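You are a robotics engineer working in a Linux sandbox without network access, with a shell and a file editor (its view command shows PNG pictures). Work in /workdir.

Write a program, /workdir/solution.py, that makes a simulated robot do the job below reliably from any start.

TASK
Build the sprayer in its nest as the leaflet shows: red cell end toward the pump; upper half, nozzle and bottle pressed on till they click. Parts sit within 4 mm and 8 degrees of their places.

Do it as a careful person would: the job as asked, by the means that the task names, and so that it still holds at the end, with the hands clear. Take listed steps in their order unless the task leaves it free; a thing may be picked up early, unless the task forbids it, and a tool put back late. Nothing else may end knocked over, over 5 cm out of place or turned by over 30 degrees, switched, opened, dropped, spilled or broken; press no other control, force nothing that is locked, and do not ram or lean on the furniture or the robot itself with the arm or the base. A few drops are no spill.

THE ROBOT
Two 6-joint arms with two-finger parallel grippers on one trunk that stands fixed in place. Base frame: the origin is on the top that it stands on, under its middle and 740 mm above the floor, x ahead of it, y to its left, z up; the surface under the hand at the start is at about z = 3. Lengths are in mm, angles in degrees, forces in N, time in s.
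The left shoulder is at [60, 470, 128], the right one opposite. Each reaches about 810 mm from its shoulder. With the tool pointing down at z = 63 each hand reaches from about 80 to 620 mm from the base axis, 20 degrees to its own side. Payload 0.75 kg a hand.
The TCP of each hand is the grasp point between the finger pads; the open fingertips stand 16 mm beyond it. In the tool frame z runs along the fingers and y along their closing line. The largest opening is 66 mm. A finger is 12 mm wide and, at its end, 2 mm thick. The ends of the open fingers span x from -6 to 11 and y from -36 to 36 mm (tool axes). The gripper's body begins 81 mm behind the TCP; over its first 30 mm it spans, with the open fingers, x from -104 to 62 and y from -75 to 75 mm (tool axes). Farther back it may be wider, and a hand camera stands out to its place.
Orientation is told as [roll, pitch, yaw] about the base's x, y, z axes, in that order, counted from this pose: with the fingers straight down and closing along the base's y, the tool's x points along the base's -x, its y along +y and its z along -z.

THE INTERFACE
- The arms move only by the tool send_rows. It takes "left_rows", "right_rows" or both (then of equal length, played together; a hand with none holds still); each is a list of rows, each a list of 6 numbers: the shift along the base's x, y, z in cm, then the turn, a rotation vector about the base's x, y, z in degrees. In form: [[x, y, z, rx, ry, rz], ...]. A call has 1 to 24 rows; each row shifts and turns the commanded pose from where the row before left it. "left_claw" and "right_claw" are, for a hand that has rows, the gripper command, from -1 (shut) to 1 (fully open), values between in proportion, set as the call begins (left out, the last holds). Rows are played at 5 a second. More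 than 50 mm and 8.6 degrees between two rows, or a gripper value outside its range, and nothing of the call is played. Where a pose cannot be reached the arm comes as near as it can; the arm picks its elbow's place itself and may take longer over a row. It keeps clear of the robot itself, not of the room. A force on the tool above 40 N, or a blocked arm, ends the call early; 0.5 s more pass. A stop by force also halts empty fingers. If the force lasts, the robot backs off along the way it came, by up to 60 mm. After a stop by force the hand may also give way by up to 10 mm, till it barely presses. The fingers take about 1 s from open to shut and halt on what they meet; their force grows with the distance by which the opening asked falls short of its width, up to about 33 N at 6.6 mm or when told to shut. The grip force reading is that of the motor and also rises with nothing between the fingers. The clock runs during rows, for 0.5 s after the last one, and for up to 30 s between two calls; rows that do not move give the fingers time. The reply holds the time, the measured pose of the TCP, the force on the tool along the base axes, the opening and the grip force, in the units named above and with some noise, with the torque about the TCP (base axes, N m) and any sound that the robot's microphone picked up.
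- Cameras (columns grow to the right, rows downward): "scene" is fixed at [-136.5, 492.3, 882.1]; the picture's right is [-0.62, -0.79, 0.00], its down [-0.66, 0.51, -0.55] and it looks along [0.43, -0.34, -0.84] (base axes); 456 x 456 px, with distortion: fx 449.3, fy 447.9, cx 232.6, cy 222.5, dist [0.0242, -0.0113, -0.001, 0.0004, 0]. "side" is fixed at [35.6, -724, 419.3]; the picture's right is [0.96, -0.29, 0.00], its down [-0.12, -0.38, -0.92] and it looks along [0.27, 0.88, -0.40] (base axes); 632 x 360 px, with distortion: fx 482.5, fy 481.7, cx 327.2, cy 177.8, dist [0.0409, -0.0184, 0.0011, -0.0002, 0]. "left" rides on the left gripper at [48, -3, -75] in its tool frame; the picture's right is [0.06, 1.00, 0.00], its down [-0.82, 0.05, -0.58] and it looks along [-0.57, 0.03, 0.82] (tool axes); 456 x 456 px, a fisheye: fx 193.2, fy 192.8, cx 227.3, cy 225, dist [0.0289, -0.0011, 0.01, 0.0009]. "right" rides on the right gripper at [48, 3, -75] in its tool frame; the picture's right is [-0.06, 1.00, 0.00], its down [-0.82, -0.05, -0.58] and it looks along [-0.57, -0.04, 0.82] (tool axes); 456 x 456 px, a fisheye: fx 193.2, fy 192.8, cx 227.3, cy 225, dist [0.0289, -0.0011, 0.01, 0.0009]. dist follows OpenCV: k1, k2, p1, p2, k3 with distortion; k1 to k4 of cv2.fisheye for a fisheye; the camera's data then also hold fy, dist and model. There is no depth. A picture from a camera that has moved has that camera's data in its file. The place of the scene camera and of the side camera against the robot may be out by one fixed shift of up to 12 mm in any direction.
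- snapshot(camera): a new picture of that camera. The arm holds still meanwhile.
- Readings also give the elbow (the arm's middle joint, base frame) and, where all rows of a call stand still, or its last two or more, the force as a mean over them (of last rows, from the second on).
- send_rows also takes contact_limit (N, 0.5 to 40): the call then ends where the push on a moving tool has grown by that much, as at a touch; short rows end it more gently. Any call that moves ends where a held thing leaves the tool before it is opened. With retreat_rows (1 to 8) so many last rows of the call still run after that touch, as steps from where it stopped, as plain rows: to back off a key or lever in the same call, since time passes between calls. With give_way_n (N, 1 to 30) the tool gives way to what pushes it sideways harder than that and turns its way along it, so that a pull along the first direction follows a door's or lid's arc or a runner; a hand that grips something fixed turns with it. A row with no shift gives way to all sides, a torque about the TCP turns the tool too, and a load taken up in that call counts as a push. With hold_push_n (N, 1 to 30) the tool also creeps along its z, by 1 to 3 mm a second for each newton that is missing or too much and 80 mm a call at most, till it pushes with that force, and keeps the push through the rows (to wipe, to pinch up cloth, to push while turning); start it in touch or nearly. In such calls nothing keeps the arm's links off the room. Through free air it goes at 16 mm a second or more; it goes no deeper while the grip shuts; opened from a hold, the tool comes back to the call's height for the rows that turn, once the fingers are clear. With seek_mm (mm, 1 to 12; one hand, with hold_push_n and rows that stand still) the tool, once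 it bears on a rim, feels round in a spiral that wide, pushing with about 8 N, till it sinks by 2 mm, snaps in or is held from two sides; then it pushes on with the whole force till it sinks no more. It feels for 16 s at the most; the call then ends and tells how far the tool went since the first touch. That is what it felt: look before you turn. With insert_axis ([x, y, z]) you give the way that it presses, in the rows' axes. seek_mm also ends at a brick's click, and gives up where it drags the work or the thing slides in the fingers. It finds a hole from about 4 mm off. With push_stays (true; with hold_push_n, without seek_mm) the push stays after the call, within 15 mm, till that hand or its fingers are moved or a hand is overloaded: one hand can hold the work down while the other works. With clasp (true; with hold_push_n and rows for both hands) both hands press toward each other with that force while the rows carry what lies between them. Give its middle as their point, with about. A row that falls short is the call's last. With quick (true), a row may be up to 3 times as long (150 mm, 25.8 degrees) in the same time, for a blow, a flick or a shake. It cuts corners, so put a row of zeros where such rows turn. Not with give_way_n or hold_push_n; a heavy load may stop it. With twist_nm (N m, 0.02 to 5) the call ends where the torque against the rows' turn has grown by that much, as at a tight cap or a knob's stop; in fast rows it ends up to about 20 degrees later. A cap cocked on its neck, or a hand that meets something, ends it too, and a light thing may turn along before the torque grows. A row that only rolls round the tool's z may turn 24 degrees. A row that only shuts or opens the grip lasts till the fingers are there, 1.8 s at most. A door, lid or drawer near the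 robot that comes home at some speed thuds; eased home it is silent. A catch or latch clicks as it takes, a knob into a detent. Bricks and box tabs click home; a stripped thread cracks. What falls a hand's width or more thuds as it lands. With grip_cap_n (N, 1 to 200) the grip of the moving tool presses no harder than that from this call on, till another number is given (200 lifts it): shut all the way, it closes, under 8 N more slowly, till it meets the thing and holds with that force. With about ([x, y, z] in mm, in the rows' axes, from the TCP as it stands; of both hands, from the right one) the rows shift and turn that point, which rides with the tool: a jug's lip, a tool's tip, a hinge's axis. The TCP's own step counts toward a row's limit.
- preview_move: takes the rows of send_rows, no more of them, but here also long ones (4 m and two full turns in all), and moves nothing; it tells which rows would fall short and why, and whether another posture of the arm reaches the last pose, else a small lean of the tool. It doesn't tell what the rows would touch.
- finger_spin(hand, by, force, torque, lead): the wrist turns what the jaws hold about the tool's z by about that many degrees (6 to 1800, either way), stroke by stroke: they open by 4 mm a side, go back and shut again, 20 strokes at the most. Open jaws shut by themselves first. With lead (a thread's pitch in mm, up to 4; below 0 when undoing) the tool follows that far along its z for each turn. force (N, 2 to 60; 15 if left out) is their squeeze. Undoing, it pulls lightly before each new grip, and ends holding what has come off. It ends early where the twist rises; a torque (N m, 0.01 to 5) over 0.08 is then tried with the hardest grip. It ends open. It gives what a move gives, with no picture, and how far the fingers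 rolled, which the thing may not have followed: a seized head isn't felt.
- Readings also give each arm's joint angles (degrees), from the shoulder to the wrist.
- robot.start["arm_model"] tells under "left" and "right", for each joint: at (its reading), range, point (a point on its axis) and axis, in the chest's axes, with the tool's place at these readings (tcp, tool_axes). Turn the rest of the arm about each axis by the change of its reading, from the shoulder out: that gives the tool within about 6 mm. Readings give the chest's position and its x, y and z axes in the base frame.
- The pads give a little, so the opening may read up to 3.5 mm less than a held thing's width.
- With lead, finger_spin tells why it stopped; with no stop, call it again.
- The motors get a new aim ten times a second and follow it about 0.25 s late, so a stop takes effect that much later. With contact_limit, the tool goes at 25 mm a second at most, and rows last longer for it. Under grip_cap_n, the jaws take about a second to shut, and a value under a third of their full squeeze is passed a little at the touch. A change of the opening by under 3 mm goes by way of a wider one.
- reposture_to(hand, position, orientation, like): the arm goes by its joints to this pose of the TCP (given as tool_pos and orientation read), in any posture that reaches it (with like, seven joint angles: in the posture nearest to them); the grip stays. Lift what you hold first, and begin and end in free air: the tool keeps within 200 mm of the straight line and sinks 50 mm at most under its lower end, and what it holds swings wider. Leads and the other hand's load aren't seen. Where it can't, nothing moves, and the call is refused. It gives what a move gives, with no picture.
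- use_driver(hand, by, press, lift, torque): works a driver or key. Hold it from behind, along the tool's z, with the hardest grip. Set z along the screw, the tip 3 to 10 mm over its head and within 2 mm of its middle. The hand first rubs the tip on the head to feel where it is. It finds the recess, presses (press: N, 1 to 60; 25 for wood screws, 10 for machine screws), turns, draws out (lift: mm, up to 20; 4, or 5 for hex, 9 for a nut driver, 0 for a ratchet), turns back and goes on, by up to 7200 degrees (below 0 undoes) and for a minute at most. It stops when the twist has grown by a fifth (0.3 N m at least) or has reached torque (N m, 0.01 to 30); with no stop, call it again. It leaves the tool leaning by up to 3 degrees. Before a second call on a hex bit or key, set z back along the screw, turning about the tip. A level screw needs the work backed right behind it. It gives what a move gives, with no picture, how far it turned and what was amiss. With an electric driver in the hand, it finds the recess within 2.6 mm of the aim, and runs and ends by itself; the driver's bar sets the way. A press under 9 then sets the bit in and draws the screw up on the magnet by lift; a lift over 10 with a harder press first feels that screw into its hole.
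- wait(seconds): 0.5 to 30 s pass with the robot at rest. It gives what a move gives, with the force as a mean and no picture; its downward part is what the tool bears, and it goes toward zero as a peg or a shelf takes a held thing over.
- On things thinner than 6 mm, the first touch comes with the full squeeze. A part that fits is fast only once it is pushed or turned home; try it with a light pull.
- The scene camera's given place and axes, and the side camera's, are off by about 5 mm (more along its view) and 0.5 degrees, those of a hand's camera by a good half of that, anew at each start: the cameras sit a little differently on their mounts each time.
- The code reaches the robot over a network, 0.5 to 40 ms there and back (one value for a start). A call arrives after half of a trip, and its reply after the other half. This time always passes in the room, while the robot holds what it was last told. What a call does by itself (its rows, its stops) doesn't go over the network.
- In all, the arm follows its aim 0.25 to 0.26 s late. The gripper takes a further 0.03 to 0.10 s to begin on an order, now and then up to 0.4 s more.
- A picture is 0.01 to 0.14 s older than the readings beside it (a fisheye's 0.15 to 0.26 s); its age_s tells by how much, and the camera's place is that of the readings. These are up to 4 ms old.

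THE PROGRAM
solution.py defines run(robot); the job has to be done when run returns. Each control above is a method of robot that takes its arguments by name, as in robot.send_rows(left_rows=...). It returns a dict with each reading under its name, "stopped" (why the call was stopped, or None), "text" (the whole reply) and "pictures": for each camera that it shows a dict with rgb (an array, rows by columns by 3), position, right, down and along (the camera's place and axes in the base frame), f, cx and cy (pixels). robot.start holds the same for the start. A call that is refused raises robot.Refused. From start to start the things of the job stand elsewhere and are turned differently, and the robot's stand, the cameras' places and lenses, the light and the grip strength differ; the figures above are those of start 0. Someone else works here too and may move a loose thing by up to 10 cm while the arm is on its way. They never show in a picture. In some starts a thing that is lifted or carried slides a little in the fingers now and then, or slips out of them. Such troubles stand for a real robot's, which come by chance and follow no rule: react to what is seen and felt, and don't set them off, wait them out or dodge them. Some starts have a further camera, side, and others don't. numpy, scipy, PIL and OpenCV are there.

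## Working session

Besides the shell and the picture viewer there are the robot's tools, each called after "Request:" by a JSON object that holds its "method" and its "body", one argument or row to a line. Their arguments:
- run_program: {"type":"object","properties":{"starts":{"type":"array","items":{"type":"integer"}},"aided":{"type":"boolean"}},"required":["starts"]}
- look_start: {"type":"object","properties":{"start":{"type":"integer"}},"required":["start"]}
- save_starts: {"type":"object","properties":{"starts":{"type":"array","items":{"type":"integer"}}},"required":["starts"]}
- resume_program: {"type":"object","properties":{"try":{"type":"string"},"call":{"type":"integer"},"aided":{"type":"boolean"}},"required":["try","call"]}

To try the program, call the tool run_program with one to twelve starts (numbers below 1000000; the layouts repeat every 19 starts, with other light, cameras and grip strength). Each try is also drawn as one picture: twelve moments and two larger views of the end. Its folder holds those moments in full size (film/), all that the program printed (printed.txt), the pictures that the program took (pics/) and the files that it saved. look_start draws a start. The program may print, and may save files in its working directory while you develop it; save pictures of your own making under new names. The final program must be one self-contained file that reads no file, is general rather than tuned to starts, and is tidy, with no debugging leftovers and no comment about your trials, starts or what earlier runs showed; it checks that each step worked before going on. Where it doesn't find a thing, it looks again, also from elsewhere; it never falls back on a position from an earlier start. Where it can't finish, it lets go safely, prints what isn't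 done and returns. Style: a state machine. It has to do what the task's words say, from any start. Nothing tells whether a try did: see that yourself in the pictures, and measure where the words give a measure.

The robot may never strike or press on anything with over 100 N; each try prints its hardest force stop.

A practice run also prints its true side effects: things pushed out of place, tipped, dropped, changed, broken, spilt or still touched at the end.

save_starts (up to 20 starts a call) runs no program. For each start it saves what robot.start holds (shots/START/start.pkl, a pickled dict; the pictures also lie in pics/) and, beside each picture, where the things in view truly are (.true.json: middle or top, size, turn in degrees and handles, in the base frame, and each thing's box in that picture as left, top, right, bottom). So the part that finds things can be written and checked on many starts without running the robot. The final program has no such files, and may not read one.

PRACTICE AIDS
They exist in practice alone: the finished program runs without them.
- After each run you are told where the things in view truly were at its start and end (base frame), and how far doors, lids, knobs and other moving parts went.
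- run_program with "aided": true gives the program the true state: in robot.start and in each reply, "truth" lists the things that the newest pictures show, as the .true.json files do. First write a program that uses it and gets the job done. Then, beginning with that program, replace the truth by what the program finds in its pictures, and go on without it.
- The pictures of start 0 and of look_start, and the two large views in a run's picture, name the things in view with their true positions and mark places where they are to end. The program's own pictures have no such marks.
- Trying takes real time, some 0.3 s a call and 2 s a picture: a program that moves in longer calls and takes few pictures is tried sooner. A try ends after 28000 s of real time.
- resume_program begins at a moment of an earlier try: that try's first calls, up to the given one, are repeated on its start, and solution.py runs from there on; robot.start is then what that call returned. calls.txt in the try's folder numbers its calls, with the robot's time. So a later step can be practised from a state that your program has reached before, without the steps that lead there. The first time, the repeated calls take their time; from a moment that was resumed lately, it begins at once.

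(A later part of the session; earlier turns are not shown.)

```bash
cd /workdir; cat src/d_*.py src/e_*.py
```

```text
# ---------------------------------------------------------------- the arms

class Trouble(Exception):
    """A step did not go as it should."""


class Arm:
    """One arm: its kinematics, the errors of its readings, and moves that allow for its joints' friction."""

    JOINTS = [0, 1, 3, 4, 5, 6]
    DRIFT = np.array([1.2, 1.2, 1.2, 0.4, 0.4, 0.4])

    def __init__(self, robot, side, world):
        self.robot, self.side, self.world = robot, side, world
        start, model = robot.start, robot.start['arm_model'][side]
        chest = np.array(start['chest position']).round()
        self.zero = np.array(model['at'])[self.JOINTS]
        self.range = np.array(model['range'])[self.JOINTS]
        self.pivots = np.array(model['point'])[self.JOINTS] + chest
        self.axes = unit(np.array(model['axis'])[self.JOINTS])
        u, _, v = np.linalg.svd(np.array(model['tool_axes']).T)
        self.rest = frame(np.array(model['tcp']) + chest)
        self.rest[:3, :3] = u @ v
        self.q, self.aim, self.sag = self.zero.copy(), self.zero.copy(), np.zeros(6)
        self.error = np.zeros(12)
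        self.slot = world.enlist(np.r_[np.full(6, 1.6), self.DRIFT])
        world.arms.append(self)
        self.fingers = world.add(side + ' fingers', None)
        world.suppose(self.fingers, np.eye(4), (3, 3, 4, 0.2, 0.2, 0.2), self)
        self.opening, self.held, self.grip = None, None, None
        self.take(start)
        self.told_mount = inv(self.chain(self.q)[0]) @ View(start['pictures'][side]).told
        self.mount = self.told_mount

    @property
    def friction(self):
        """By how many degrees each joint trails its command; the shoulder's friction grows with the reach."""
        reach = norm(self.chain(self.q)[0][:2, 3] - self.pivots[0, :2])
        return np.array([0.15, 0.15 + 0.00135 * reach, 0.31, 0.16, 0.16, 0.15])

    def chain(self, q):
        """The tool's pose at these joint angles, and its change per degree of each joint."""
        link, pivots, axes = np.eye(4), [], []
        for pivot, axis, angle in zip(self.pivots, self.axes, q - self.zero):
            pivots.append(carry(link, pivot))
            axes.append(link[:3, :3] @ axis)
            joint = frame(turn=axis * angle)
            joint[:3, 3] = pivot - joint[:3, :3] @ pivot
            link = link @ joint
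        tool = link @ self.rest
        return tool, np.c_[np.cross(axes, tool[:3, 3] - pivots) * RAD, axes].T

    def solve(self, tool, q):
        """Joint angles near q that give this pose by the readings, or None."""
        weight = np.array([1, 1, 1, 3, 3, 3.0])
        for _ in range(30):
            now, slope = self.chain(q)
            miss, slope = gap(tool, now) * weight, slope * weight[:, None]
            if norm(miss) < 0.005:
                return q
            step = np.linalg.solve(slope.T @ slope + 0.002 * np.eye(6), slope.T @ miss)
            q = q + step * min(1, 25 / np.abs(step).max())
        return None

    def posture(self, tool, margin=0.0):
        """Joint angles, well inside the arm's reach and clear of the stand, that truly put the tool at this pose, or None."""
        tool = moved(tool, -self.error[6:])
        out, now = tool[:3, 3] - 200 * tool[:3, 2] - self.pivots[1], self.rest[:3, 3] - self.pivots[1]
        if out[0] < 10 and abs(out[1]) > 410 and out[1] * self.pivots[0, 1] < 0:
            return None
        q = self.zero.copy()
        q[0] += (math.atan2(out[1], out[0]) - math.atan2(now[1], now[0])) / RAD * self.axes[0, 2]
        now, slope = self.chain(q)
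        q[5] += gap(tool, now)[3:] @ slope[3:, 5]
        q = self.solve(tool, q)
        if q is None:
            return None
        q = (q - self.error[:6] + 180) % 360 - 180
        low = np.maximum(self.range[:, 0] + 3, [-180, -180, 19, -100, 15, -180]) + margin * np.array([1, 1, 3.5, 1, 1, 1])
        high = np.minimum(self.range[:, 1] - 3, [180, 180, 180, 100, 180, 180]) - margin
        return q if (q > low).all() and (q < high).all() else None

    def pose(self, q=None):
        """Where the tool truly is, now or at other readings."""
        return moved(self.chain((self.q if q is None else q) + self.error[:6])[0], self.error[6:])

    def error_map(self):
        return np.c_[self.chain(self.q + self.error[:6])[1], np.eye(6)]

    def state(self):
        return self.error

    def restore(self, state, change):
        self.error = state + change

    def arrive(self, q):
        """Take a new reading of the posture; what was known of the local error fades with the way gone."""
        way, self.q = gap(self.chain(q)[0], self.chain(self.q)[0]), q
        keep = math.exp(-(norm(way[:3]) + 2 * norm(way[3:])) / 200)
        local, cov = self.slot[6:], self.world.cov
        self.error = self.error * np.repeat([1, keep], 6)
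        cov[local] *= keep
        cov[:, local] *= keep
        cov[local, local] += self.DRIFT ** 2 * (1 - keep ** 2)

    def take(self, reply):
        """Take in a reply; the readings of the joints and of the tool's pose make up for each other's rounding."""
        tool = frame(reply[self.side + '_tool_pos'])
        tool[:3, :3] = Rotation.from_euler('xyz', reply[self.side + '_orientation'], degrees=True).as_matrix()
        q = np.array(reply[self.side + '_joint angles'])[self.JOINTS]
        rough, slope = self.chain(q)
        self.arrive(q + np.linalg.solve(slope.T @ slope + 1.5 * np.eye(6), slope.T @ gap(tool @ DOWN, rough)))
        self.force = np.array(reply.get(self.side + '_mean force', reply[self.side + '_wrist_force']))
        self.world.listen(reply)
        opening = reply[self.side + '_opening']
        if self.opening is None or abs(opening - self.opening) > 0.3:
            self.opening, self.fingers.shape = opening, finger_shape(opening)

    def snap(self):
        reply = self.robot.snapshot(camera=self.side)
        self.world.listen(reply)
        view = View(reply['pictures'][self.side])
        q = self.solve(view.told @ inv(self.told_mount), self.q)
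        self.arrive(self.q if q is None else q)
        local = self.slot[6:]
        self.world.cov[local, local] += (self.DRIFT * 0.25) ** 2
        view.pose = self.pose() @ self.mount
        return view

    def sync(self):
        """Make the commanded pose a known one: where the tool is now."""
        tool = self.chain(self.q)[0]
        turn = Rotation.from_matrix((tool @ DOWN)[:3, :3]).as_euler('xyz', degrees=True)
        self.aim = self.q.copy()
        self.take(self.robot.reposture_to(hand=self.side, position=tool[:3, 3].tolist(), orientation=turn.tolist(),
                                          like=np.insert(self.q, 2, 0).tolist()))

    def play(self, aims, still=0, opening=None):
        """Command these joint angles one after the other, then stand still for some rows."""
        aims = [self.aim] + [q for a, b in zip([self.aim] + aims, aims) for q in self.ramp(a, b)]
        poses = [self.chain(q)[0] for q in aims]
        rows = [(gap(b, a) * [0.1, 0.1, 0.1, 1, 1, 1]).tolist() for a, b in zip(poses, poses[1:])] + [[0.0] * 6] * still
        claw = {} if opening is None else {self.side + '_claw': float(np.clip(opening / 33 - 1, -1, 1))}
        for first in range(0, len(rows), 24):
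            reply = self.robot.send_rows(**{self.side + '_rows': rows[first:first + 24]}, **claw)
            self.take(reply)
            if reply['stopped'] or 'out of reach' in reply['text']:
                dbg('CUT', self.side, reply['stopped'], [l for l in reply['text'].split('\n') if 'reach' in l])  #DEV
                self.sync()
                if not reply['stopped']:
                    self.play([aims[max(np.argmin(norm(np.array(aims) - self.q)) - 2, 0)]], 2)
                raise Trouble('the %s arm was stopped: %s' % (self.side, reply['stopped'] or 'out of reach'))
        self.aim = aims[-1]

    def line(self, start, goal, stride=35.0):
        """Joint angles on the way from one posture to another, with the tool on a straight line."""
        first = self.chain(start)[0]
        way = self.chain(goal)[0][:3, 3] - first[:3, 3]
        count = math.ceil(max(norm(way) / stride, np.abs(goal - start).max() / (stride / 5), 1))
        path = []
        for share in np.arange(1, count + 1) / count:
            q = start + (goal - start) * share
            tool = self.chain(q)[0]
            tool[:3, 3] = first[:3, 3] + way * share
            straight = self.solve(tool, q)
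            path.append(q if straight is None else straight)
        return path

    def follow(self, path, still=0, learn=0.6, opening=None):
        """Lead the joints along a path, each one ahead by its friction; learn their sag from what is left."""
        aims, slack, friction = [], self.aim - self.q - self.sag, self.friction
        for before, q in zip([self.q] + path, path):
            slack = np.where(np.abs(q - before) > 0.02, friction * np.sign(q - before), slack)
            aims.append(q + self.sag + slack)
        self.play(aims, still, opening)
        self.sag = self.sag + learn * np.clip(path[-1] - self.q, -2, 2)

    def ramp(self, start, end):
        """Joint aims from one to another, in steps that fit in a row."""
        way = gap(self.chain(end)[0], self.chain(start)[0])
        count = math.ceil(max(norm(way[:3]) / 46, norm(way[3:]) / 8, 1))
        return [start + (end - start) * share for share in np.arange(1, count + 1) / count]

    def trim(self, tool, weight):
        """One small move toward a pose, made with those joints alone that are worth breaking loose."""
        slope = self.error_map()[:, :6] * weight[:, None]
        miss = gap(tool, self.pose()) * weight
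        best = None
        for choice in range(1, 64):
            loose = (choice >> np.arange(6)) & 1 > 0
            step = np.zeros(6)
            step[loose] = np.linalg.lstsq(slope[:, loose], miss, rcond=None)[0]
            cost = np.sum((miss - slope @ step) ** 2) + np.sum((0.1 * slope[:, loose]) ** 2)
            if best is None or cost < best[0]:
                best = cost, loose, step
        _, loose, step = best
        goal = self.q + step
        self.play([np.where(loose, goal + self.sag + self.friction * np.sign(step), self.aim)], 1)
        self.sag = self.sag + 0.35 * np.clip(goal - self.q, -0.8, 0.8) * loose

    def settle(self, tool, within, weight=(1, 1, 0.3, 0.4, 0.4, 0.4), tries=10):
        """Trim in free air until the tool is this near to a pose."""
        weight = np.array(weight)
        for i in range(tries):
            if norm(gap(tool, self.pose()) * weight) < within * (1 + i / tries):
                break
            if self.force[2] > 13:
                raise Trouble('the %s hand bears on something' % self.side)
            self.trim(tool, weight)
        dbg('   settle', i, gap(tool, self.pose()).round(1))  #DEV

    def go(self, tool, stride=35.0, still=0, **options):
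        goal = self.posture(tool)
        if goal is None:
            raise Trouble('a pose is out of the %s arm\'s reach' % self.side)
        self.follow(self.line(self.q, goal, stride), still, **options)

    def sweep(self, height):
        """The step that lifts the tool by this much along the arc about the shoulder."""
        arc = self.error_map()[:, 1]
        return arc / arc[2] * height

    def touch_down(self, depth, force):
        """Lower the tool by the shoulder alone, so that no other joint strays, till it bears with this force."""
        start, idle = self.pose()[2, 3], self.force[2]
        aim = self.aim.copy()
        aim[1] = max(aim[1], self.q[1] + self.sag[1] + 0.35)
        while start - self.pose()[2, 3] < depth:
            before, aim = self.pose()[2, 3], aim + [0, 0.27, 0, 0, 0, 0]
            self.play([aim], 2)
            lag = (aim - self.q - self.sag)[1] - self.friction[1]
            if before - self.pose()[2, 3] < 0.4 and (self.force[2] - max(idle, 1) > force and lag > 0.1 or lag > 0.15 * force):
                break
        dbg('   touch', round(start - self.pose()[2, 3], 1), 'F', round(idle, 1), self.force[2], 'lag', (aim - self.q - self.sag)[1].round(1))  #DEV

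    def ease(self):
        """Stop pressing."""
        self.play([self.q + self.sag + np.clip(self.aim - self.q - self.sag, -0.6 * self.friction, 0.6 * self.friction)], 1)


# ---------------------------------------------------------------- the parts, their grips and their places

class Grip:
    """Where the pads meet a part, in its own frame. With yaw 0 they close along its y; the hand may lean about that."""

    LEANS = (0, 10, -10, 20, -20, 30, -30, 38, -38, 45, -45)

    def __init__(self, point, width, yaw=0.0, bite=4.0, room=9.0, cost=0.0, leans=LEANS, flips=(0, 180)):
        self.point, self.width, self.yaw, self.bite, self.room = np.array(point), width, yaw, bite, room
        self.cost, self.leans, self.flips = cost, leans, flips

    def tools(self):
        """Each pose of the tool that makes this grip, with how awkward it is."""
        for flip in self.flips:
            for lean in self.leans:
                yield (frame(self.point, (0, 0, self.yaw)) @ spin(y=lean) @ spin(z=flip) @ DOWN
                       @ frame((-3, 0, self.bite - 15.4)), self.cost + abs(lean) / 10)


def handle_grips(height):
    grips = [Grip((x, 9.5 - 0.05 * x, height), 15, -3, room=10, cost=0.5 + abs(x + 84) / 30) for x in (-84, -108)]
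    grips += [Grip((x, 70.6 - 0.056 * x, height), 35, -3.2, room=9, cost=abs(x + 66) / 30) for x in (-66, -88, -110)]
    return grips + [Grip((-142.3, 40, height), 14.5, 90, room=10, cost=3.5)]


def crest(view, pose, blocked, tint, stations, radius):
    """A tint along some lines on the side of a round body that faces the camera."""
    eye = carry(inv(pose), view.pose[:3, 3])
    angles = math.atan2(eye[2], eye[1]) + np.arange(-42, 43, 14) * RAD
    points = [[[x, radius * math.cos(angle), radius * math.sin(angle)] for x in stations] for angle in angles]
    return view.sample(tint, carry(pose, points), blocked)


def red_end(view, pose, blocked):
    level = np.median(crest(view, pose, blocked, 'blue', (-19, -8, 3, 18, 21), 7), 0)
    return (level[:3].min() - level[3:].max()) / 0.5


def black_ring(view, pose, blocked):
    """A narrow dark ring on an even white head, behind an even motor."""
    x = np.arange(-24, 28, 0.5)
    level = np.log(crest(view, pose, blocked, 'white', x, 12.5) + 0.05)
    motor, head, ring, cap = [level[:, among] for among in (x < -4, (x > 5) & (x < 17), abs(x - 21) < 2.5, x > 23)]
    uneven = np.abs(motor[:, 8:] + motor[:, :-8] - 2 * motor[:, 4:-4]).max() + head.std(1).max()
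    return np.median(np.minimum(head.mean(1), cap.max(1)) - ring.min(1)) / (0.16 + 3 * uneven)


def roughness(view, pose, blocked, height):
    lines = [[[x, y, height] for y in np.arange(-90, 45, 3.0)] for x in (-14, -7, 0, 7, 14)]
    steps = np.abs(np.diff(np.log(view.sample('white', carry(pose, lines), blocked) + 0.05)))
    steps = steps[np.isfinite(steps)]
    return np.percentile(steps, 60) if len(steps) > 60 else np.nan


def ribs(view, pose, blocked):
    return roughness(view, pose, blocked, -8) / 0.022


def smooth_back(view, pose, blocked):
    return 0.022 / (roughness(view, pose, blocked, 17) + 1e-3)


class Part:
    """What is known of a part beforehand.

    seat: its pose in the lower half's frame; free: how far back from there it is clear of everything;
    drop: how far above it is let go; entry: the way it is pushed on; stock: its pose on the tray, in the nest's frame;
    ledge: a shift from its seat to beside its groove, and how much higher it stands there;
    rests: the ways it can lie on a level surface; axis: the axis that it is round about;
    mark: a test, passed above 1, that tells it and its direction from what has the same outline.
    """

    def __init__(self, name, shape, seat, grips, free, rests, drop=0.0, entry=None, stock=None, ledge=None, axis=None,
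                 mark=None):
        self.name, self.shape, self.seat, self.grips, self.free, self.rests = name, shape, seat, grips, free, rests
        self.drop, self.entry, self.stock, self.ledge, self.axis, self.mark = drop, entry, stock, ledge, axis, mark


def lying(height, *turn):
    return frame((0, 0, height), turn or (0, 0, 0))


def rod_grips(width, bite, shift):
    return [Grip((x, 0, 0), width, bite=bite, room=room, cost=abs(x) / shift + (9 - room) / 5)
            for x in (0, shift, -shift) for room in (9, 4)]


HOUSING_IN_NEST = frame((58.2, -0.2, 27.5))
PARTS = {part.name: part for part in [
    Part('lower half', LOWER, frame(), handle_grips(-6.5), 20, [lying(20.5, 0, -2.45, 0)], mark=ribs),
    Part('cell', CELL, frame((-98.8, 80.3, -5)), rod_grips(14.3, 3.5, 9), 12, [lying(7.2)], drop=7, axis=0, mark=red_end),
    Part('pump', PUMP, frame((0, 12, 0), (0, 0, -90)), rod_grips(24, 4, 12), 13, [lying(12)], drop=5, axis=0,
         mark=black_ring),
    Part('collar', COLLAR, frame((-26.7, -57.9, 0)), [Grip((0, 0, 7), 22.6, 90, room=6)], 10, [lying(13.2)], axis=0,
         stock=frame((-55, -241.7, 20)), ledge=((4.5, 0, 0), 2.6)),
    Part('muzzle plate', MUZZLE, frame((0, -95, 0)), [Grip((0, 0, 11), 4.9, bite=4.5, room=7)], 10, [lying(17)],
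         stock=frame((109.8, -277.7, 23.3)), ledge=((0, 4.5, 0), 1.85)),
    Part('switch panel', PANEL, frame((0, 94.5, 0)), [Grip((0, 0, 11), 6, bite=4.5, room=7)], 10, [lying(17)],
         stock=frame((109.9, -204.3, 23.3)), ledge=((0, -6, 0), 2.25)),
    Part('upper half', UPPER, frame(), handle_grips(7), 12, [lying(0)], mark=smooth_back),
    Part('nozzle', NOZZLE, frame((0, -107.5, 0)), [Grip((0, -1, 0), 17.5, 90, bite=1.2, room=7, leans=(-17,), flips=(180,))],
         13, [lying(8.5)], entry=np.array([0, 1, 0]), axis=1, stock=frame((48.9, -307.5, 15.3))),
    Part('bottle', BOTTLE, frame((-73, -57.9, 0)), [Grip((-5, 0, 0), 36, bite=6)], 23, [lying(18)],
         entry=np.array([1, 0, 0]), axis=0, stock=frame((-46.1, -302.8, 24.3))),
]}
PRESS_POINTS = [(-38, 38, 13.4), (0, -55, 19.6), (0, 70, 19.6), (-110, 78, 13.4), (-5, 10, 19.6)]
BODY = [(x, side * y) for x, y in ((62, 35), (25, 75), (0, 25), (-30, 75), (-67, 57), (-104, 40)) for side in (-1, 0, 1)]
HAND = np.vstack([[(x, y, z) for x, y in BODY for z in (-81, -111)], box(-40, 40, -40, 40, -220, -220)])
```

```bash
cd /workdir; cat src/f_*.py
```

```text
# ---------------------------------------------------------------- the workplace: looking, travelling, gripping

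class Bench:
    """Both arms and what is known of the things on the table."""

    CRUISE, WALL = 95, 392
    OUTLOOKS = [(0, 10), (-140, -50), (-160, -190), (20, -190), (20, -400), (-140, -330), (110, -90), (-130, 130), (-70, 280),
                (80, 250), (220, 300), (200, 440), (-70, 430), (-200, 280), (60, -540), (-120, -500)]

    def __init__(self, robot):
        self.robot, self.world = robot, World()
        self.arms = [Arm(robot, side, self.world) for side in ('left', 'right')]
        self.nest = self.world.add('nest', NEST_AND_TRAY)
        self.things = {name: self.world.add(name, part.shape) for name, part in PARTS.items()}
        for name, thing in self.things.items():
            thing.part, thing.bite, thing.tried = PARTS[name], 0.0, []
            if thing.part.axis is not None:
                thing.freedom[3 + thing.part.axis] = 0
        self.lower, self.upper = self.things['lower half'], self.things['upper half']
        self.things['cell'].bed, self.lower.least = self.lower, 0.12
        self.seated = []

    # ---- seeing

    def calibrate(self, arm, view):
        """Find where the camera sits against the fingers."""
        if self.world.fit(view, arm, [arm.fingers])[arm.fingers][0] < 0.7:
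            self.world.suppose(arm.fingers, np.eye(4), (3, 3, 4, 0.2, 0.2, 0.2), arm)
            return False
        arm.mount = inv(arm.fingers.own) @ arm.mount
        self.world.suppose(arm.fingers, np.eye(4), np.zeros(6), arm)
        view.pose = arm.pose() @ arm.mount
        return True

    def orient(self, arm, view):
        """Find the nest in a picture, and with it how far the arm's readings are out."""
        merit, pose = view.spot(self.nest.shape, frame(), self.blocker(view, [arm.fingers]), (-6, 7), 1)[0]
        memo, hints, known = self.world.memo(), {self.nest: inv(view.pose) @ pose}, self.nest.known
        if not known:
            self.world.suppose(self.nest, frame(pose[:3, 3]), (40, 40, 0, 0, 0, 1))
        found, visible = self.world.fit(view, arm, [self.nest], hints)[self.nest]
        dbg('   orient', arm.side, round(merit, 2), round(found, 2), round(visible, 2), self.nest.own[:2, 3])  #DEV
        if found > 0.7 and visible > 0.15:
            return True
        self.world.recall(memo)
        self.nest.known = known
        return False

    def study(self, arm, view, *things):
        """Fit these things and the fixed ones to a picture; give those that it bears out."""
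        anchors = [self.nest] + [self.lower] * (self.lower in self.seated)
        fitted = [thing for thing in dict.fromkeys(anchors + list(things)) if thing.known]
        memo = self.world.memo()
        scores = self.world.fit(view, arm, fitted)
        for thing in [thing for thing in fitted if thing in things and scores[thing][0] < 0.75]:
            before, best, enough = memo, self.world.memo(), max(scores[thing][0] + 0.12, 0.6)
            for swing in (0, 10, -10, 20, -20, 32, -32):
                if swing and (not thing.holder or scores[thing][0] > 0.65):
                    break
                self.world.recall(before)
                self.world.loosen(thing, np.full(6, 2) if swing else (5, 5, 4, 6, 6, 7))
                if thing.holder:
                    self.world.hinge(thing, swing, 5)
                wide, again = self.world.memo(), self.world.fit(view, arm, fitted)
                if again[thing][0] > enough:
                    dbg('   widened', thing.name, swing, scores[thing])  #DEV
                    memo, best, scores, enough = wide, self.world.memo(), again, again[thing][0]
            self.world.recall(best)
        dbg('   look', len(self.robot.log) - 1, arm.side[0], ' '.join('%s %.2f/%.2f' % (t.name, *scores[t]) for t in fitted if scores[t][1]))  #DEV
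        self.robot.note(view)  #DEV
        seen = [thing for thing in fitted if scores[thing][0] > 0.45]
        if any(scores[thing][1] and thing not in seen for thing in fitted):
            self.world.recall(memo)
            self.world.fit(view, arm, seen)
        return [thing for thing in seen if thing not in things or not self.mark(view, thing) < 0.3]

    def mark(self, view, thing):
        """How clearly a part shows what tells it from others and end from end; nan where that is hidden."""
        if thing.part.mark is None or thing.holder or thing in self.seated:
            return np.nan
        return thing.part.mark(view, thing.pose, self.blocker(view, [arm.fingers for arm in self.arms]))

    def look(self, arm, *things):
        return self.study(arm, arm.snap(), *things)

    def blocker(self, view, things):
        """A test for which points in space are hidden by these things or by the leaflet, or lie off the table."""
        def blocked(points):
            x, y, _ = carry(inv(self.nest.own), points).T
            hidden = ((x > 175) & (y < 160) & (y > -410) | (x > self.WALL + 25)) & self.nest.known
            for thing in things:
                back = inv(thing.pose)
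                hidden |= (thing.shape.pierced(carry(back, view.pose[:3, 3]), carry(back, points), 1.5) < 1).any(1)
            return hidden
        return blocked

    def others(self, thing):
        return [other for other in self.things.values() if other.known and other is not thing and not other.holder]

    def relief(self, points, bodies):
        """The height of the highest of some (shape, pose) bodies, or of the table, under each point."""
        points = points * [1, 1, 0]
        eye, height = points.mean(0) + [0, 0, 1e4], np.zeros(len(points))
        for shape, pose in bodies:
            back = inv(pose)
            height = np.maximum(height, 1e4 * (1 - shape.pierced(carry(back, eye), carry(back, points)).min(1)))
        return height

    def recognise(self, arm, view, thing, anywhere=False):
        """Try the likely poses of a part in a picture. If none holds, gives the best place for a closer look."""
        part, eye = thing.part, view.pose[:3, 3]
        blocked = self.blocker(view, [arm.fingers] + [other for other in self.others(thing) if not anywhere])
        guesses = [guess for rest in part.rests for guess in view.spot(part.shape, raised(rest, 3), blocked)]
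        lead, last = None, thing.own
        for merit, pose in sorted(guesses, key=lambda guess: -guess[0])[:6]:
            if merit < 0.42:
                break
            lift = np.median(self.relief(carry(pose, part.shape.points), [(self.nest.shape, self.nest.own)])) - 3
            pose = moved(pose, (eye - pose[:3, 3]) * lift / (eye[2] - pose[2, 3]))
            doubt = (8, 8, 1.5, 1, 1, 4) if thing in (self.lower, self.upper) else (4, 4, 4, 5, 5, 6)
            doubt = np.maximum(doubt, 5 * anywhere)
            for flip in (0, 180) if part.axis is not None else (0,):
                memo = self.world.memo()
                self.world.suppose(thing, moved(pose, (0, 0, 0, 0, 0, flip)), doubt)
                found, visible = self.world.fit(view, arm, [thing])[thing]
                mark = self.mark(view, thing) if part.mark else 2
                dbg('   guess', len(self.robot.log) - 1, thing.name, '%.2f' % merit, thing.own[:3, 3].round(), round(heading(thing.own)), '%.2f/%.2f mark %.1f' % (found, visible, mark))  #DEV
                if found > 0.65 and visible > 0.6 and mark > 1 and norm(thing.own[:3, 3] - eye) < 1.35 * eye[2]:
                    return None
                if lead is None and found > 0.6 and not mark < 0.4:
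                    lead = carry(thing.own, part.shape.points.mean(0))
                self.world.recall(memo)
        thing.known, thing.own = False, last
        return lead

    def search(self, thing):
        """Look for a part where it was last seen, then all over the table, then once more from other angles."""
        last = carry(thing.own, thing.shape.points.mean(0))
        places = sorted((carry(self.nest.own, (x, y, 0)) for x, y in self.OUTLOOKS), key=lambda place: norm(place - last))
        for distance, turn in ((220, 0), (190, 50)):
            queue, followed = [last] + places, []
            while queue:
                place = queue.pop(0)
                close = thing not in (self.lower, self.upper) and any(place is lead for lead in followed)
                arm, view = self.peer(place, 150 if close else distance, turn)
                if arm is None:
                    continue
                self.study(arm, view)
                for other in [other for other in self.things.values() if not other.known and other is not thing]:
                    if other not in self.seated:
                        self.recognise(arm, view, other)
                lead = self.recognise(arm, view, thing)
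                if not thing.known and (turn or place is last):
                    lead = self.recognise(arm, view, thing, anywhere=True)
                if thing.known:
                    return True
                if lead is not None and len(followed) < 6 and all(norm(lead - old) > 30 for old in followed):
                    followed.append(lead)
                    queue.insert(0, lead)
        return False

    # ---- travelling

    def intrusion(self, points):
        """How deep points lie in the room of the leaflet behind the nest, of the wall, or of the robot's stand."""
        x, y, z = carry(inv(self.nest.own), points).T
        depth = np.min([x - 160 - 0.5 * z, 160 - y, y + 410, 290 - z], 0)
        depth = np.maximum(depth, 3 * (points[:, 0] - self.nest.own[0, 3] - self.WALL)) * self.nest.known
        depth = np.maximum(depth, 5 * (np.where(z < 75, 65, 40) - np.hypot(points[:, 0].clip(0), points[:, 1])))
        for arm in self.arms:
            depth = np.maximum(depth, np.minimum(95 - norm(points[:, :2] - arm.pivots[0, :2]), 190 - z))
        return max(depth.max(), 0)

    def cramped(self, tool, load=None):
        """How far the hand, and what it carries, would reach into room that is better left alone."""
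        hand = carry(tool, HAND)
        points = hand if load is None else np.vstack([hand, carry(tool @ load.own, load.shape.points[::7])])
        return max(self.intrusion(points), 3 * (48 - hand[:, 2].min()))

    def above(self, arm, tool, height):
        """The posture over a pose at a height, drawn in toward the shoulder as far as the reach demands."""
        tool = raised(tool, max(height - tool[2, 3], 0))
        inward = np.r_[unit(arm.pivots[0, :2] - tool[:2, 3]), 0]
        for draw in range(0, 120, 8):
            q = arm.posture(moved(tool, inward * draw))
            if q is not None:
                return q
        return arm.posture(tool) if height <= tool[2, 3] else None

    def hover(self, arm, tool, stride, **options):
        """Go straight to a pose in free air, or as near to it as the reach allows."""
        goal = self.above(arm, tool, 0)
        arm.follow(arm.line(arm.q, arm.q if goal is None else goal, stride), **options)

    def travel(self, arm, tool, opening=None, alone=True):
        """Go to a pose, or as nearly over it as the reach allows, by way of a safe height."""
        goal = self.above(arm, tool, 0)
        if goal is None:
            raise Trouble('a pose is out of the %s arm\'s reach' % arm.side)
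        way, stops = gap(tool, arm.pose()), [arm.q, goal]
        if norm(way[:2]) > 25 or np.abs(goal - arm.q).max() > 15:
            if alone:
                self.make_way(arm)
            ends = [self.above(arm, end, self.CRUISE) for end in (arm.pose(), tool)]
            first, last = [stop if end is None else end for stop, end in zip(stops, ends)]
            stops = [arm.q, first, *self.detour(arm, first, last), last, goal]
        path = [q for a, b in zip(stops, stops[1:]) if b is goal or np.abs(a - b).max() > 0.3 for q in arm.line(a, b)]
        arm.follow(path, still=2, opening=opening)

    def detour(self, arm, first, last):
        """Postures to pass through, if the straight way is cramped."""
        def worst(*stops):
            return max(self.cramped(arm.chain(q)[0], arm.held) for a, b in zip(stops, stops[1:]) for q in arm.line(a, b, 60))

        def shifted(q, step):
            tool = moved(arm.chain(q)[0], step)
            return arm.solve(tool, q) if arm.posture(tool) is not None else None
        best, enough = (worst(first, last), []), max(worst(first, first), worst(last, last)) + 3
        middle = arm.line(first, last)
        for step in ((0, 0, 90), (-70, 0, 40), (0, 70, 70), (-70, 70, 50), (70, 0, 70), (0, -70, 70), (-130, 0, 50)):
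            for stops in ([middle[len(middle) // 2]], [first, last], [first], [last]):
                if best[0] <= enough:
                    return best[1]
                stops = [shifted(q, np.array(step)) for q in stops]
                if all(q is not None for q in stops):
                    best = min(best, (worst(first, *stops, last), stops), key=lambda option: option[0])
        if best[0] > enough: dbg('   CRAMPED WAY', best[0], enough)  #DEV
        return min(best, (worst(first, self.home(arm), last), [self.home(arm)]), key=lambda option: option[0])[1]

    def home(self, arm):
        return arm.posture(frame((250, 0.8 * arm.pivots[0, 1], 170)) @ DOWN)

    def send_home(self, arm):
        first = self.above(arm, arm.pose(), 130)
        first, last = arm.q if first is None else first, self.home(arm)
        stops = [arm.q, first, *self.detour(arm, first, last), last]
        arm.follow([q for a, b in zip(stops, stops[1:]) for q in arm.line(a, b)])

    def mate(self, arm):
        return self.arms[arm is self.arms[0]]

    def make_way(self, arm):
        """Send the other arm to its own side."""
        other = self.mate(arm)
        if abs(other.pose()[1, 3]) < 0.6 * abs(other.pivots[0, 1]) or other.pose()[2, 3] < 130:
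            self.send_home(other)

    def outlook(self, arm, point, distance, slant, lean, turn=0.0):
        """The tool pose that has the camera look at a point from its shoulder's side, or None if it can't be taken."""
        out = point[:2] - arm.pivots[0, :2]
        bearing = frame((*point[:2], 10), (0, 0, math.atan2(out[1], out[0]) / RAD + turn))
        tool = bearing @ spin(y=-lean) @ DOWN
        tool[:3, 3] = carry(bearing @ spin(y=-slant), (0, 0, distance)) - tool[:3, :3] @ arm.mount[:3, 3]
        return tool if tool[2, 3] > 70 and self.cramped(tool) < 5 and arm.posture(tool, 3) is not None else None

    def peer(self, point, distance, turn=0.0):
        """The arm that can look at a point on the table from most nearly straight above, and its picture."""
        options = [(abs(slant) + norm(point[:2] - arm.pivots[0, :2]) / 30, arm, slant)
                   for arm in self.arms for slant in (0, 10, -10, 20, 30, 40, 50)]
        for _, arm, slant in sorted(options, key=lambda option: option[0]):
            tool = self.outlook(arm, point, distance, slant, max(slant - 8, 0), turn)
            if tool is not None:
                self.travel(arm, tool, opening=66)
                return arm, arm.snap()
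        return None, None

    def survey(self, point, turn, *things):
        """Look at some things round a point from well above; give those that the picture bears out."""
        arm, view = self.peer(point, 190, turn)
        return self.study(arm, view, *things) if arm else []

    def post_lookout(self, arm, housing):
        """Bring the other arm to where it sees the housing from beside this one, and give it; None if it can't."""
        other = self.mate(arm)
        point = carry(housing, (-30, 60 * np.sign(other.pivots[0, 1]), 0))
        for slant, distance in ((32, 210), (38, 230), (45, 250), (50, 300)):
            tool = self.outlook(other, point, distance, slant, slant)
            if tool is not None:
                mine, theirs = [carry(pose, np.vstack([HAND, box(0, 0, -40, 40, 16, 16)])) for pose in (arm.pose(), tool)]
                across = unit((mine.mean(0) - theirs.mean(0)) * [1, 1, 0])
                if (mine @ across).min() - (theirs @ across).max() > 20:
                    self.travel(other, tool, opening=66, alone=False)
                    return other
        return None

    # ---- gripping

    def stubbed(self, thing, pose, grip, hold):
        """How deep the open fingers would go into the table or into what lies beside a part."""
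        half = grip.width / 2
        fingers = [[x, side * y, z] for side in (-1, 1) for z, xs, thick in ((15.4, (-2, 3, 8), 2.6), (0, (-8, 1, 11), 9.3))
                   for x in xs for y in (half + 1.5, half + grip.room, half + grip.room + thick)]
        fingers = carry(pose @ hold, fingers)
        bodies = [(other.shape, other.pose) for other in self.others(thing) + [self.nest] if other not in self.seated]
        return max((self.relief(fingers, bodies) + 1 - fingers[:, 2]).max(), 0)

    def plan(self, thing, start, target):
        """The least awkward way to take a thing from a pose to another: its cost, and the arm, the grip and the
        tool's pose in the thing's frame. Ways like those that have failed cost more.
        """
        options = [(cost + (self.cramped(start @ hold) + self.cramped(target @ hold)) / 4, grip, hold)
                   for grip in thing.part.grips for hold, cost in grip.tools()]
        back = np.zeros(3) if thing.part.entry is None else -thing.part.entry * thing.part.free
        best, approaches = (12, None), (raised(start, 20), raised(target @ frame(back), thing.part.free))
        for cost, grip, hold in sorted(options, key=lambda option: option[0]):
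            if cost < best[0]:
                cost += min(self.stubbed(thing, start, grip, hold), 8)
            for arm in self.arms if cost < best[0] else ():
                postures = [arm.posture(pose @ hold, 3) for pose in (start, target)]
                if all(q is not None for q in postures) and all(arm.posture(pose @ hold, 1) is not None for pose in approaches):
                    total = cost + sum(max(50 - q[2], 0) / 20 + max(q[2] - 132, 0) / 5 + abs(q[5]) / 1000 for q in postures)
                    total += max(48 - postures[1][2], 0) / 2 * bool(thing.part.ledge)
                    total += sum(2 for q in postures for old in thing.tried if np.abs(q - old).max() < 8)
                    best = min(best, (total, (arm, grip, hold)), key=lambda option: option[0])
        if best[1] and start is thing.own: dbg('   plan', thing.name, round(best[0], 1), best[1][0].side, best[1][1].point, best[1][1].room, 'lean', round(math.acos(min(1, -(start @ best[1][2])[2, 2])) / RAD))  #DEV
        return best

    def pinch(self, thing, arm, grip, hold):
        """Close the fingers on a thing, looking at it on the way down."""
        def over(back):
            return thing.pose @ hold @ frame((0, 0, thing.bite - back))

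        def sight():
            if thing not in self.look(arm, thing):
                thing.known, thing.tried = False, []
                raise Trouble('the %s is not where it was' % thing.name)
        top = thing.shape.points[:, 2].max() - grip.point[2] + grip.bite
        thing.tried.append(arm.posture(thing.pose @ hold))
        self.travel(arm, over(top + 30), opening=grip.width + 2 * grip.room)
        self.world.loosen(thing, (2, 2, 0.3, 0.3, 0.3, 2))
        sight()
        arm.go(over(top + 4), 15, still=2)
        sight()
        arm.settle(over(top + 4), 1.2)
        arm.go(over(0), 6, still=1, learn=0.3)
        arm.settle(over(0), 0.9, (0.7, 0.7, 1, 0.3, 0.3, 0.3), 5)
        arm.play([], 9, opening=0)
        own = inv(arm.pose()) @ thing.pose
        dbg('   gripped', thing.name, arm.opening, gap(own, inv(hold)).round(1))  #DEV
        if not grip.width - 4 < arm.opening < grip.width + 1.8:
            thing.bite = np.clip(thing.bite + (1 if arm.opening < grip.width else -1), -1.5, 1.5)
            arm.play([], 6, opening=grip.width + 2 * grip.room)
            raise Trouble('the fingers did not close on the %s' % thing.name)
        own[1, 3] -= carry(own, grip.point)[1]
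        self.world.suppose(thing, own, (1.5, 1.5, 1.5, 2, 2, 2), arm)
        arm.held, arm.grip = thing, grip
        thing.tried.pop()

    def watch(self, arm, lookout=None):
        """See how the held part lies in the fingers, with the hand's own camera or with the other one."""
        self.world.loosen(arm.held, (0.5, 0.5, 0.5, 1, 1, 0.7) if lookout else np.full(6, 0.5))
        self.world.hinge(arm.held, 0, 1)
        if arm.opening < arm.grip.width - 4.2 or arm.held not in self.look(lookout or arm, arm.held):
            raise Trouble('the %s does not lie in the fingers as it should' % arm.held.name)

    def jostle(self, slide=1.0):
        """Allow for the housing having slid in the nest at a touch."""
        self.world.loosen(self.lower, (slide, slide, 0.1, 0.1, 0.1, 0.5))

    def let_go(self, arm, room=4.0):
        """Stop pressing, open the fingers a little and draw the hand back."""
        if arm.held and not arm.held.part.drop:
            arm.ease()
        if arm.held:
            self.world.suppose(arm.held, arm.held.pose, (1.5, 1.5, 2, 2, 2, 2))
        arm.held = None
        arm.play([], 7, opening=arm.opening + 1 + 2 * room)
        self.hover(arm, arm.pose() @ frame((0, 0, -12)), 5, learn=0)
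        self.hover(arm, arm.pose() @ frame((0, 0, -25)), 15, still=4, opening=66)
```

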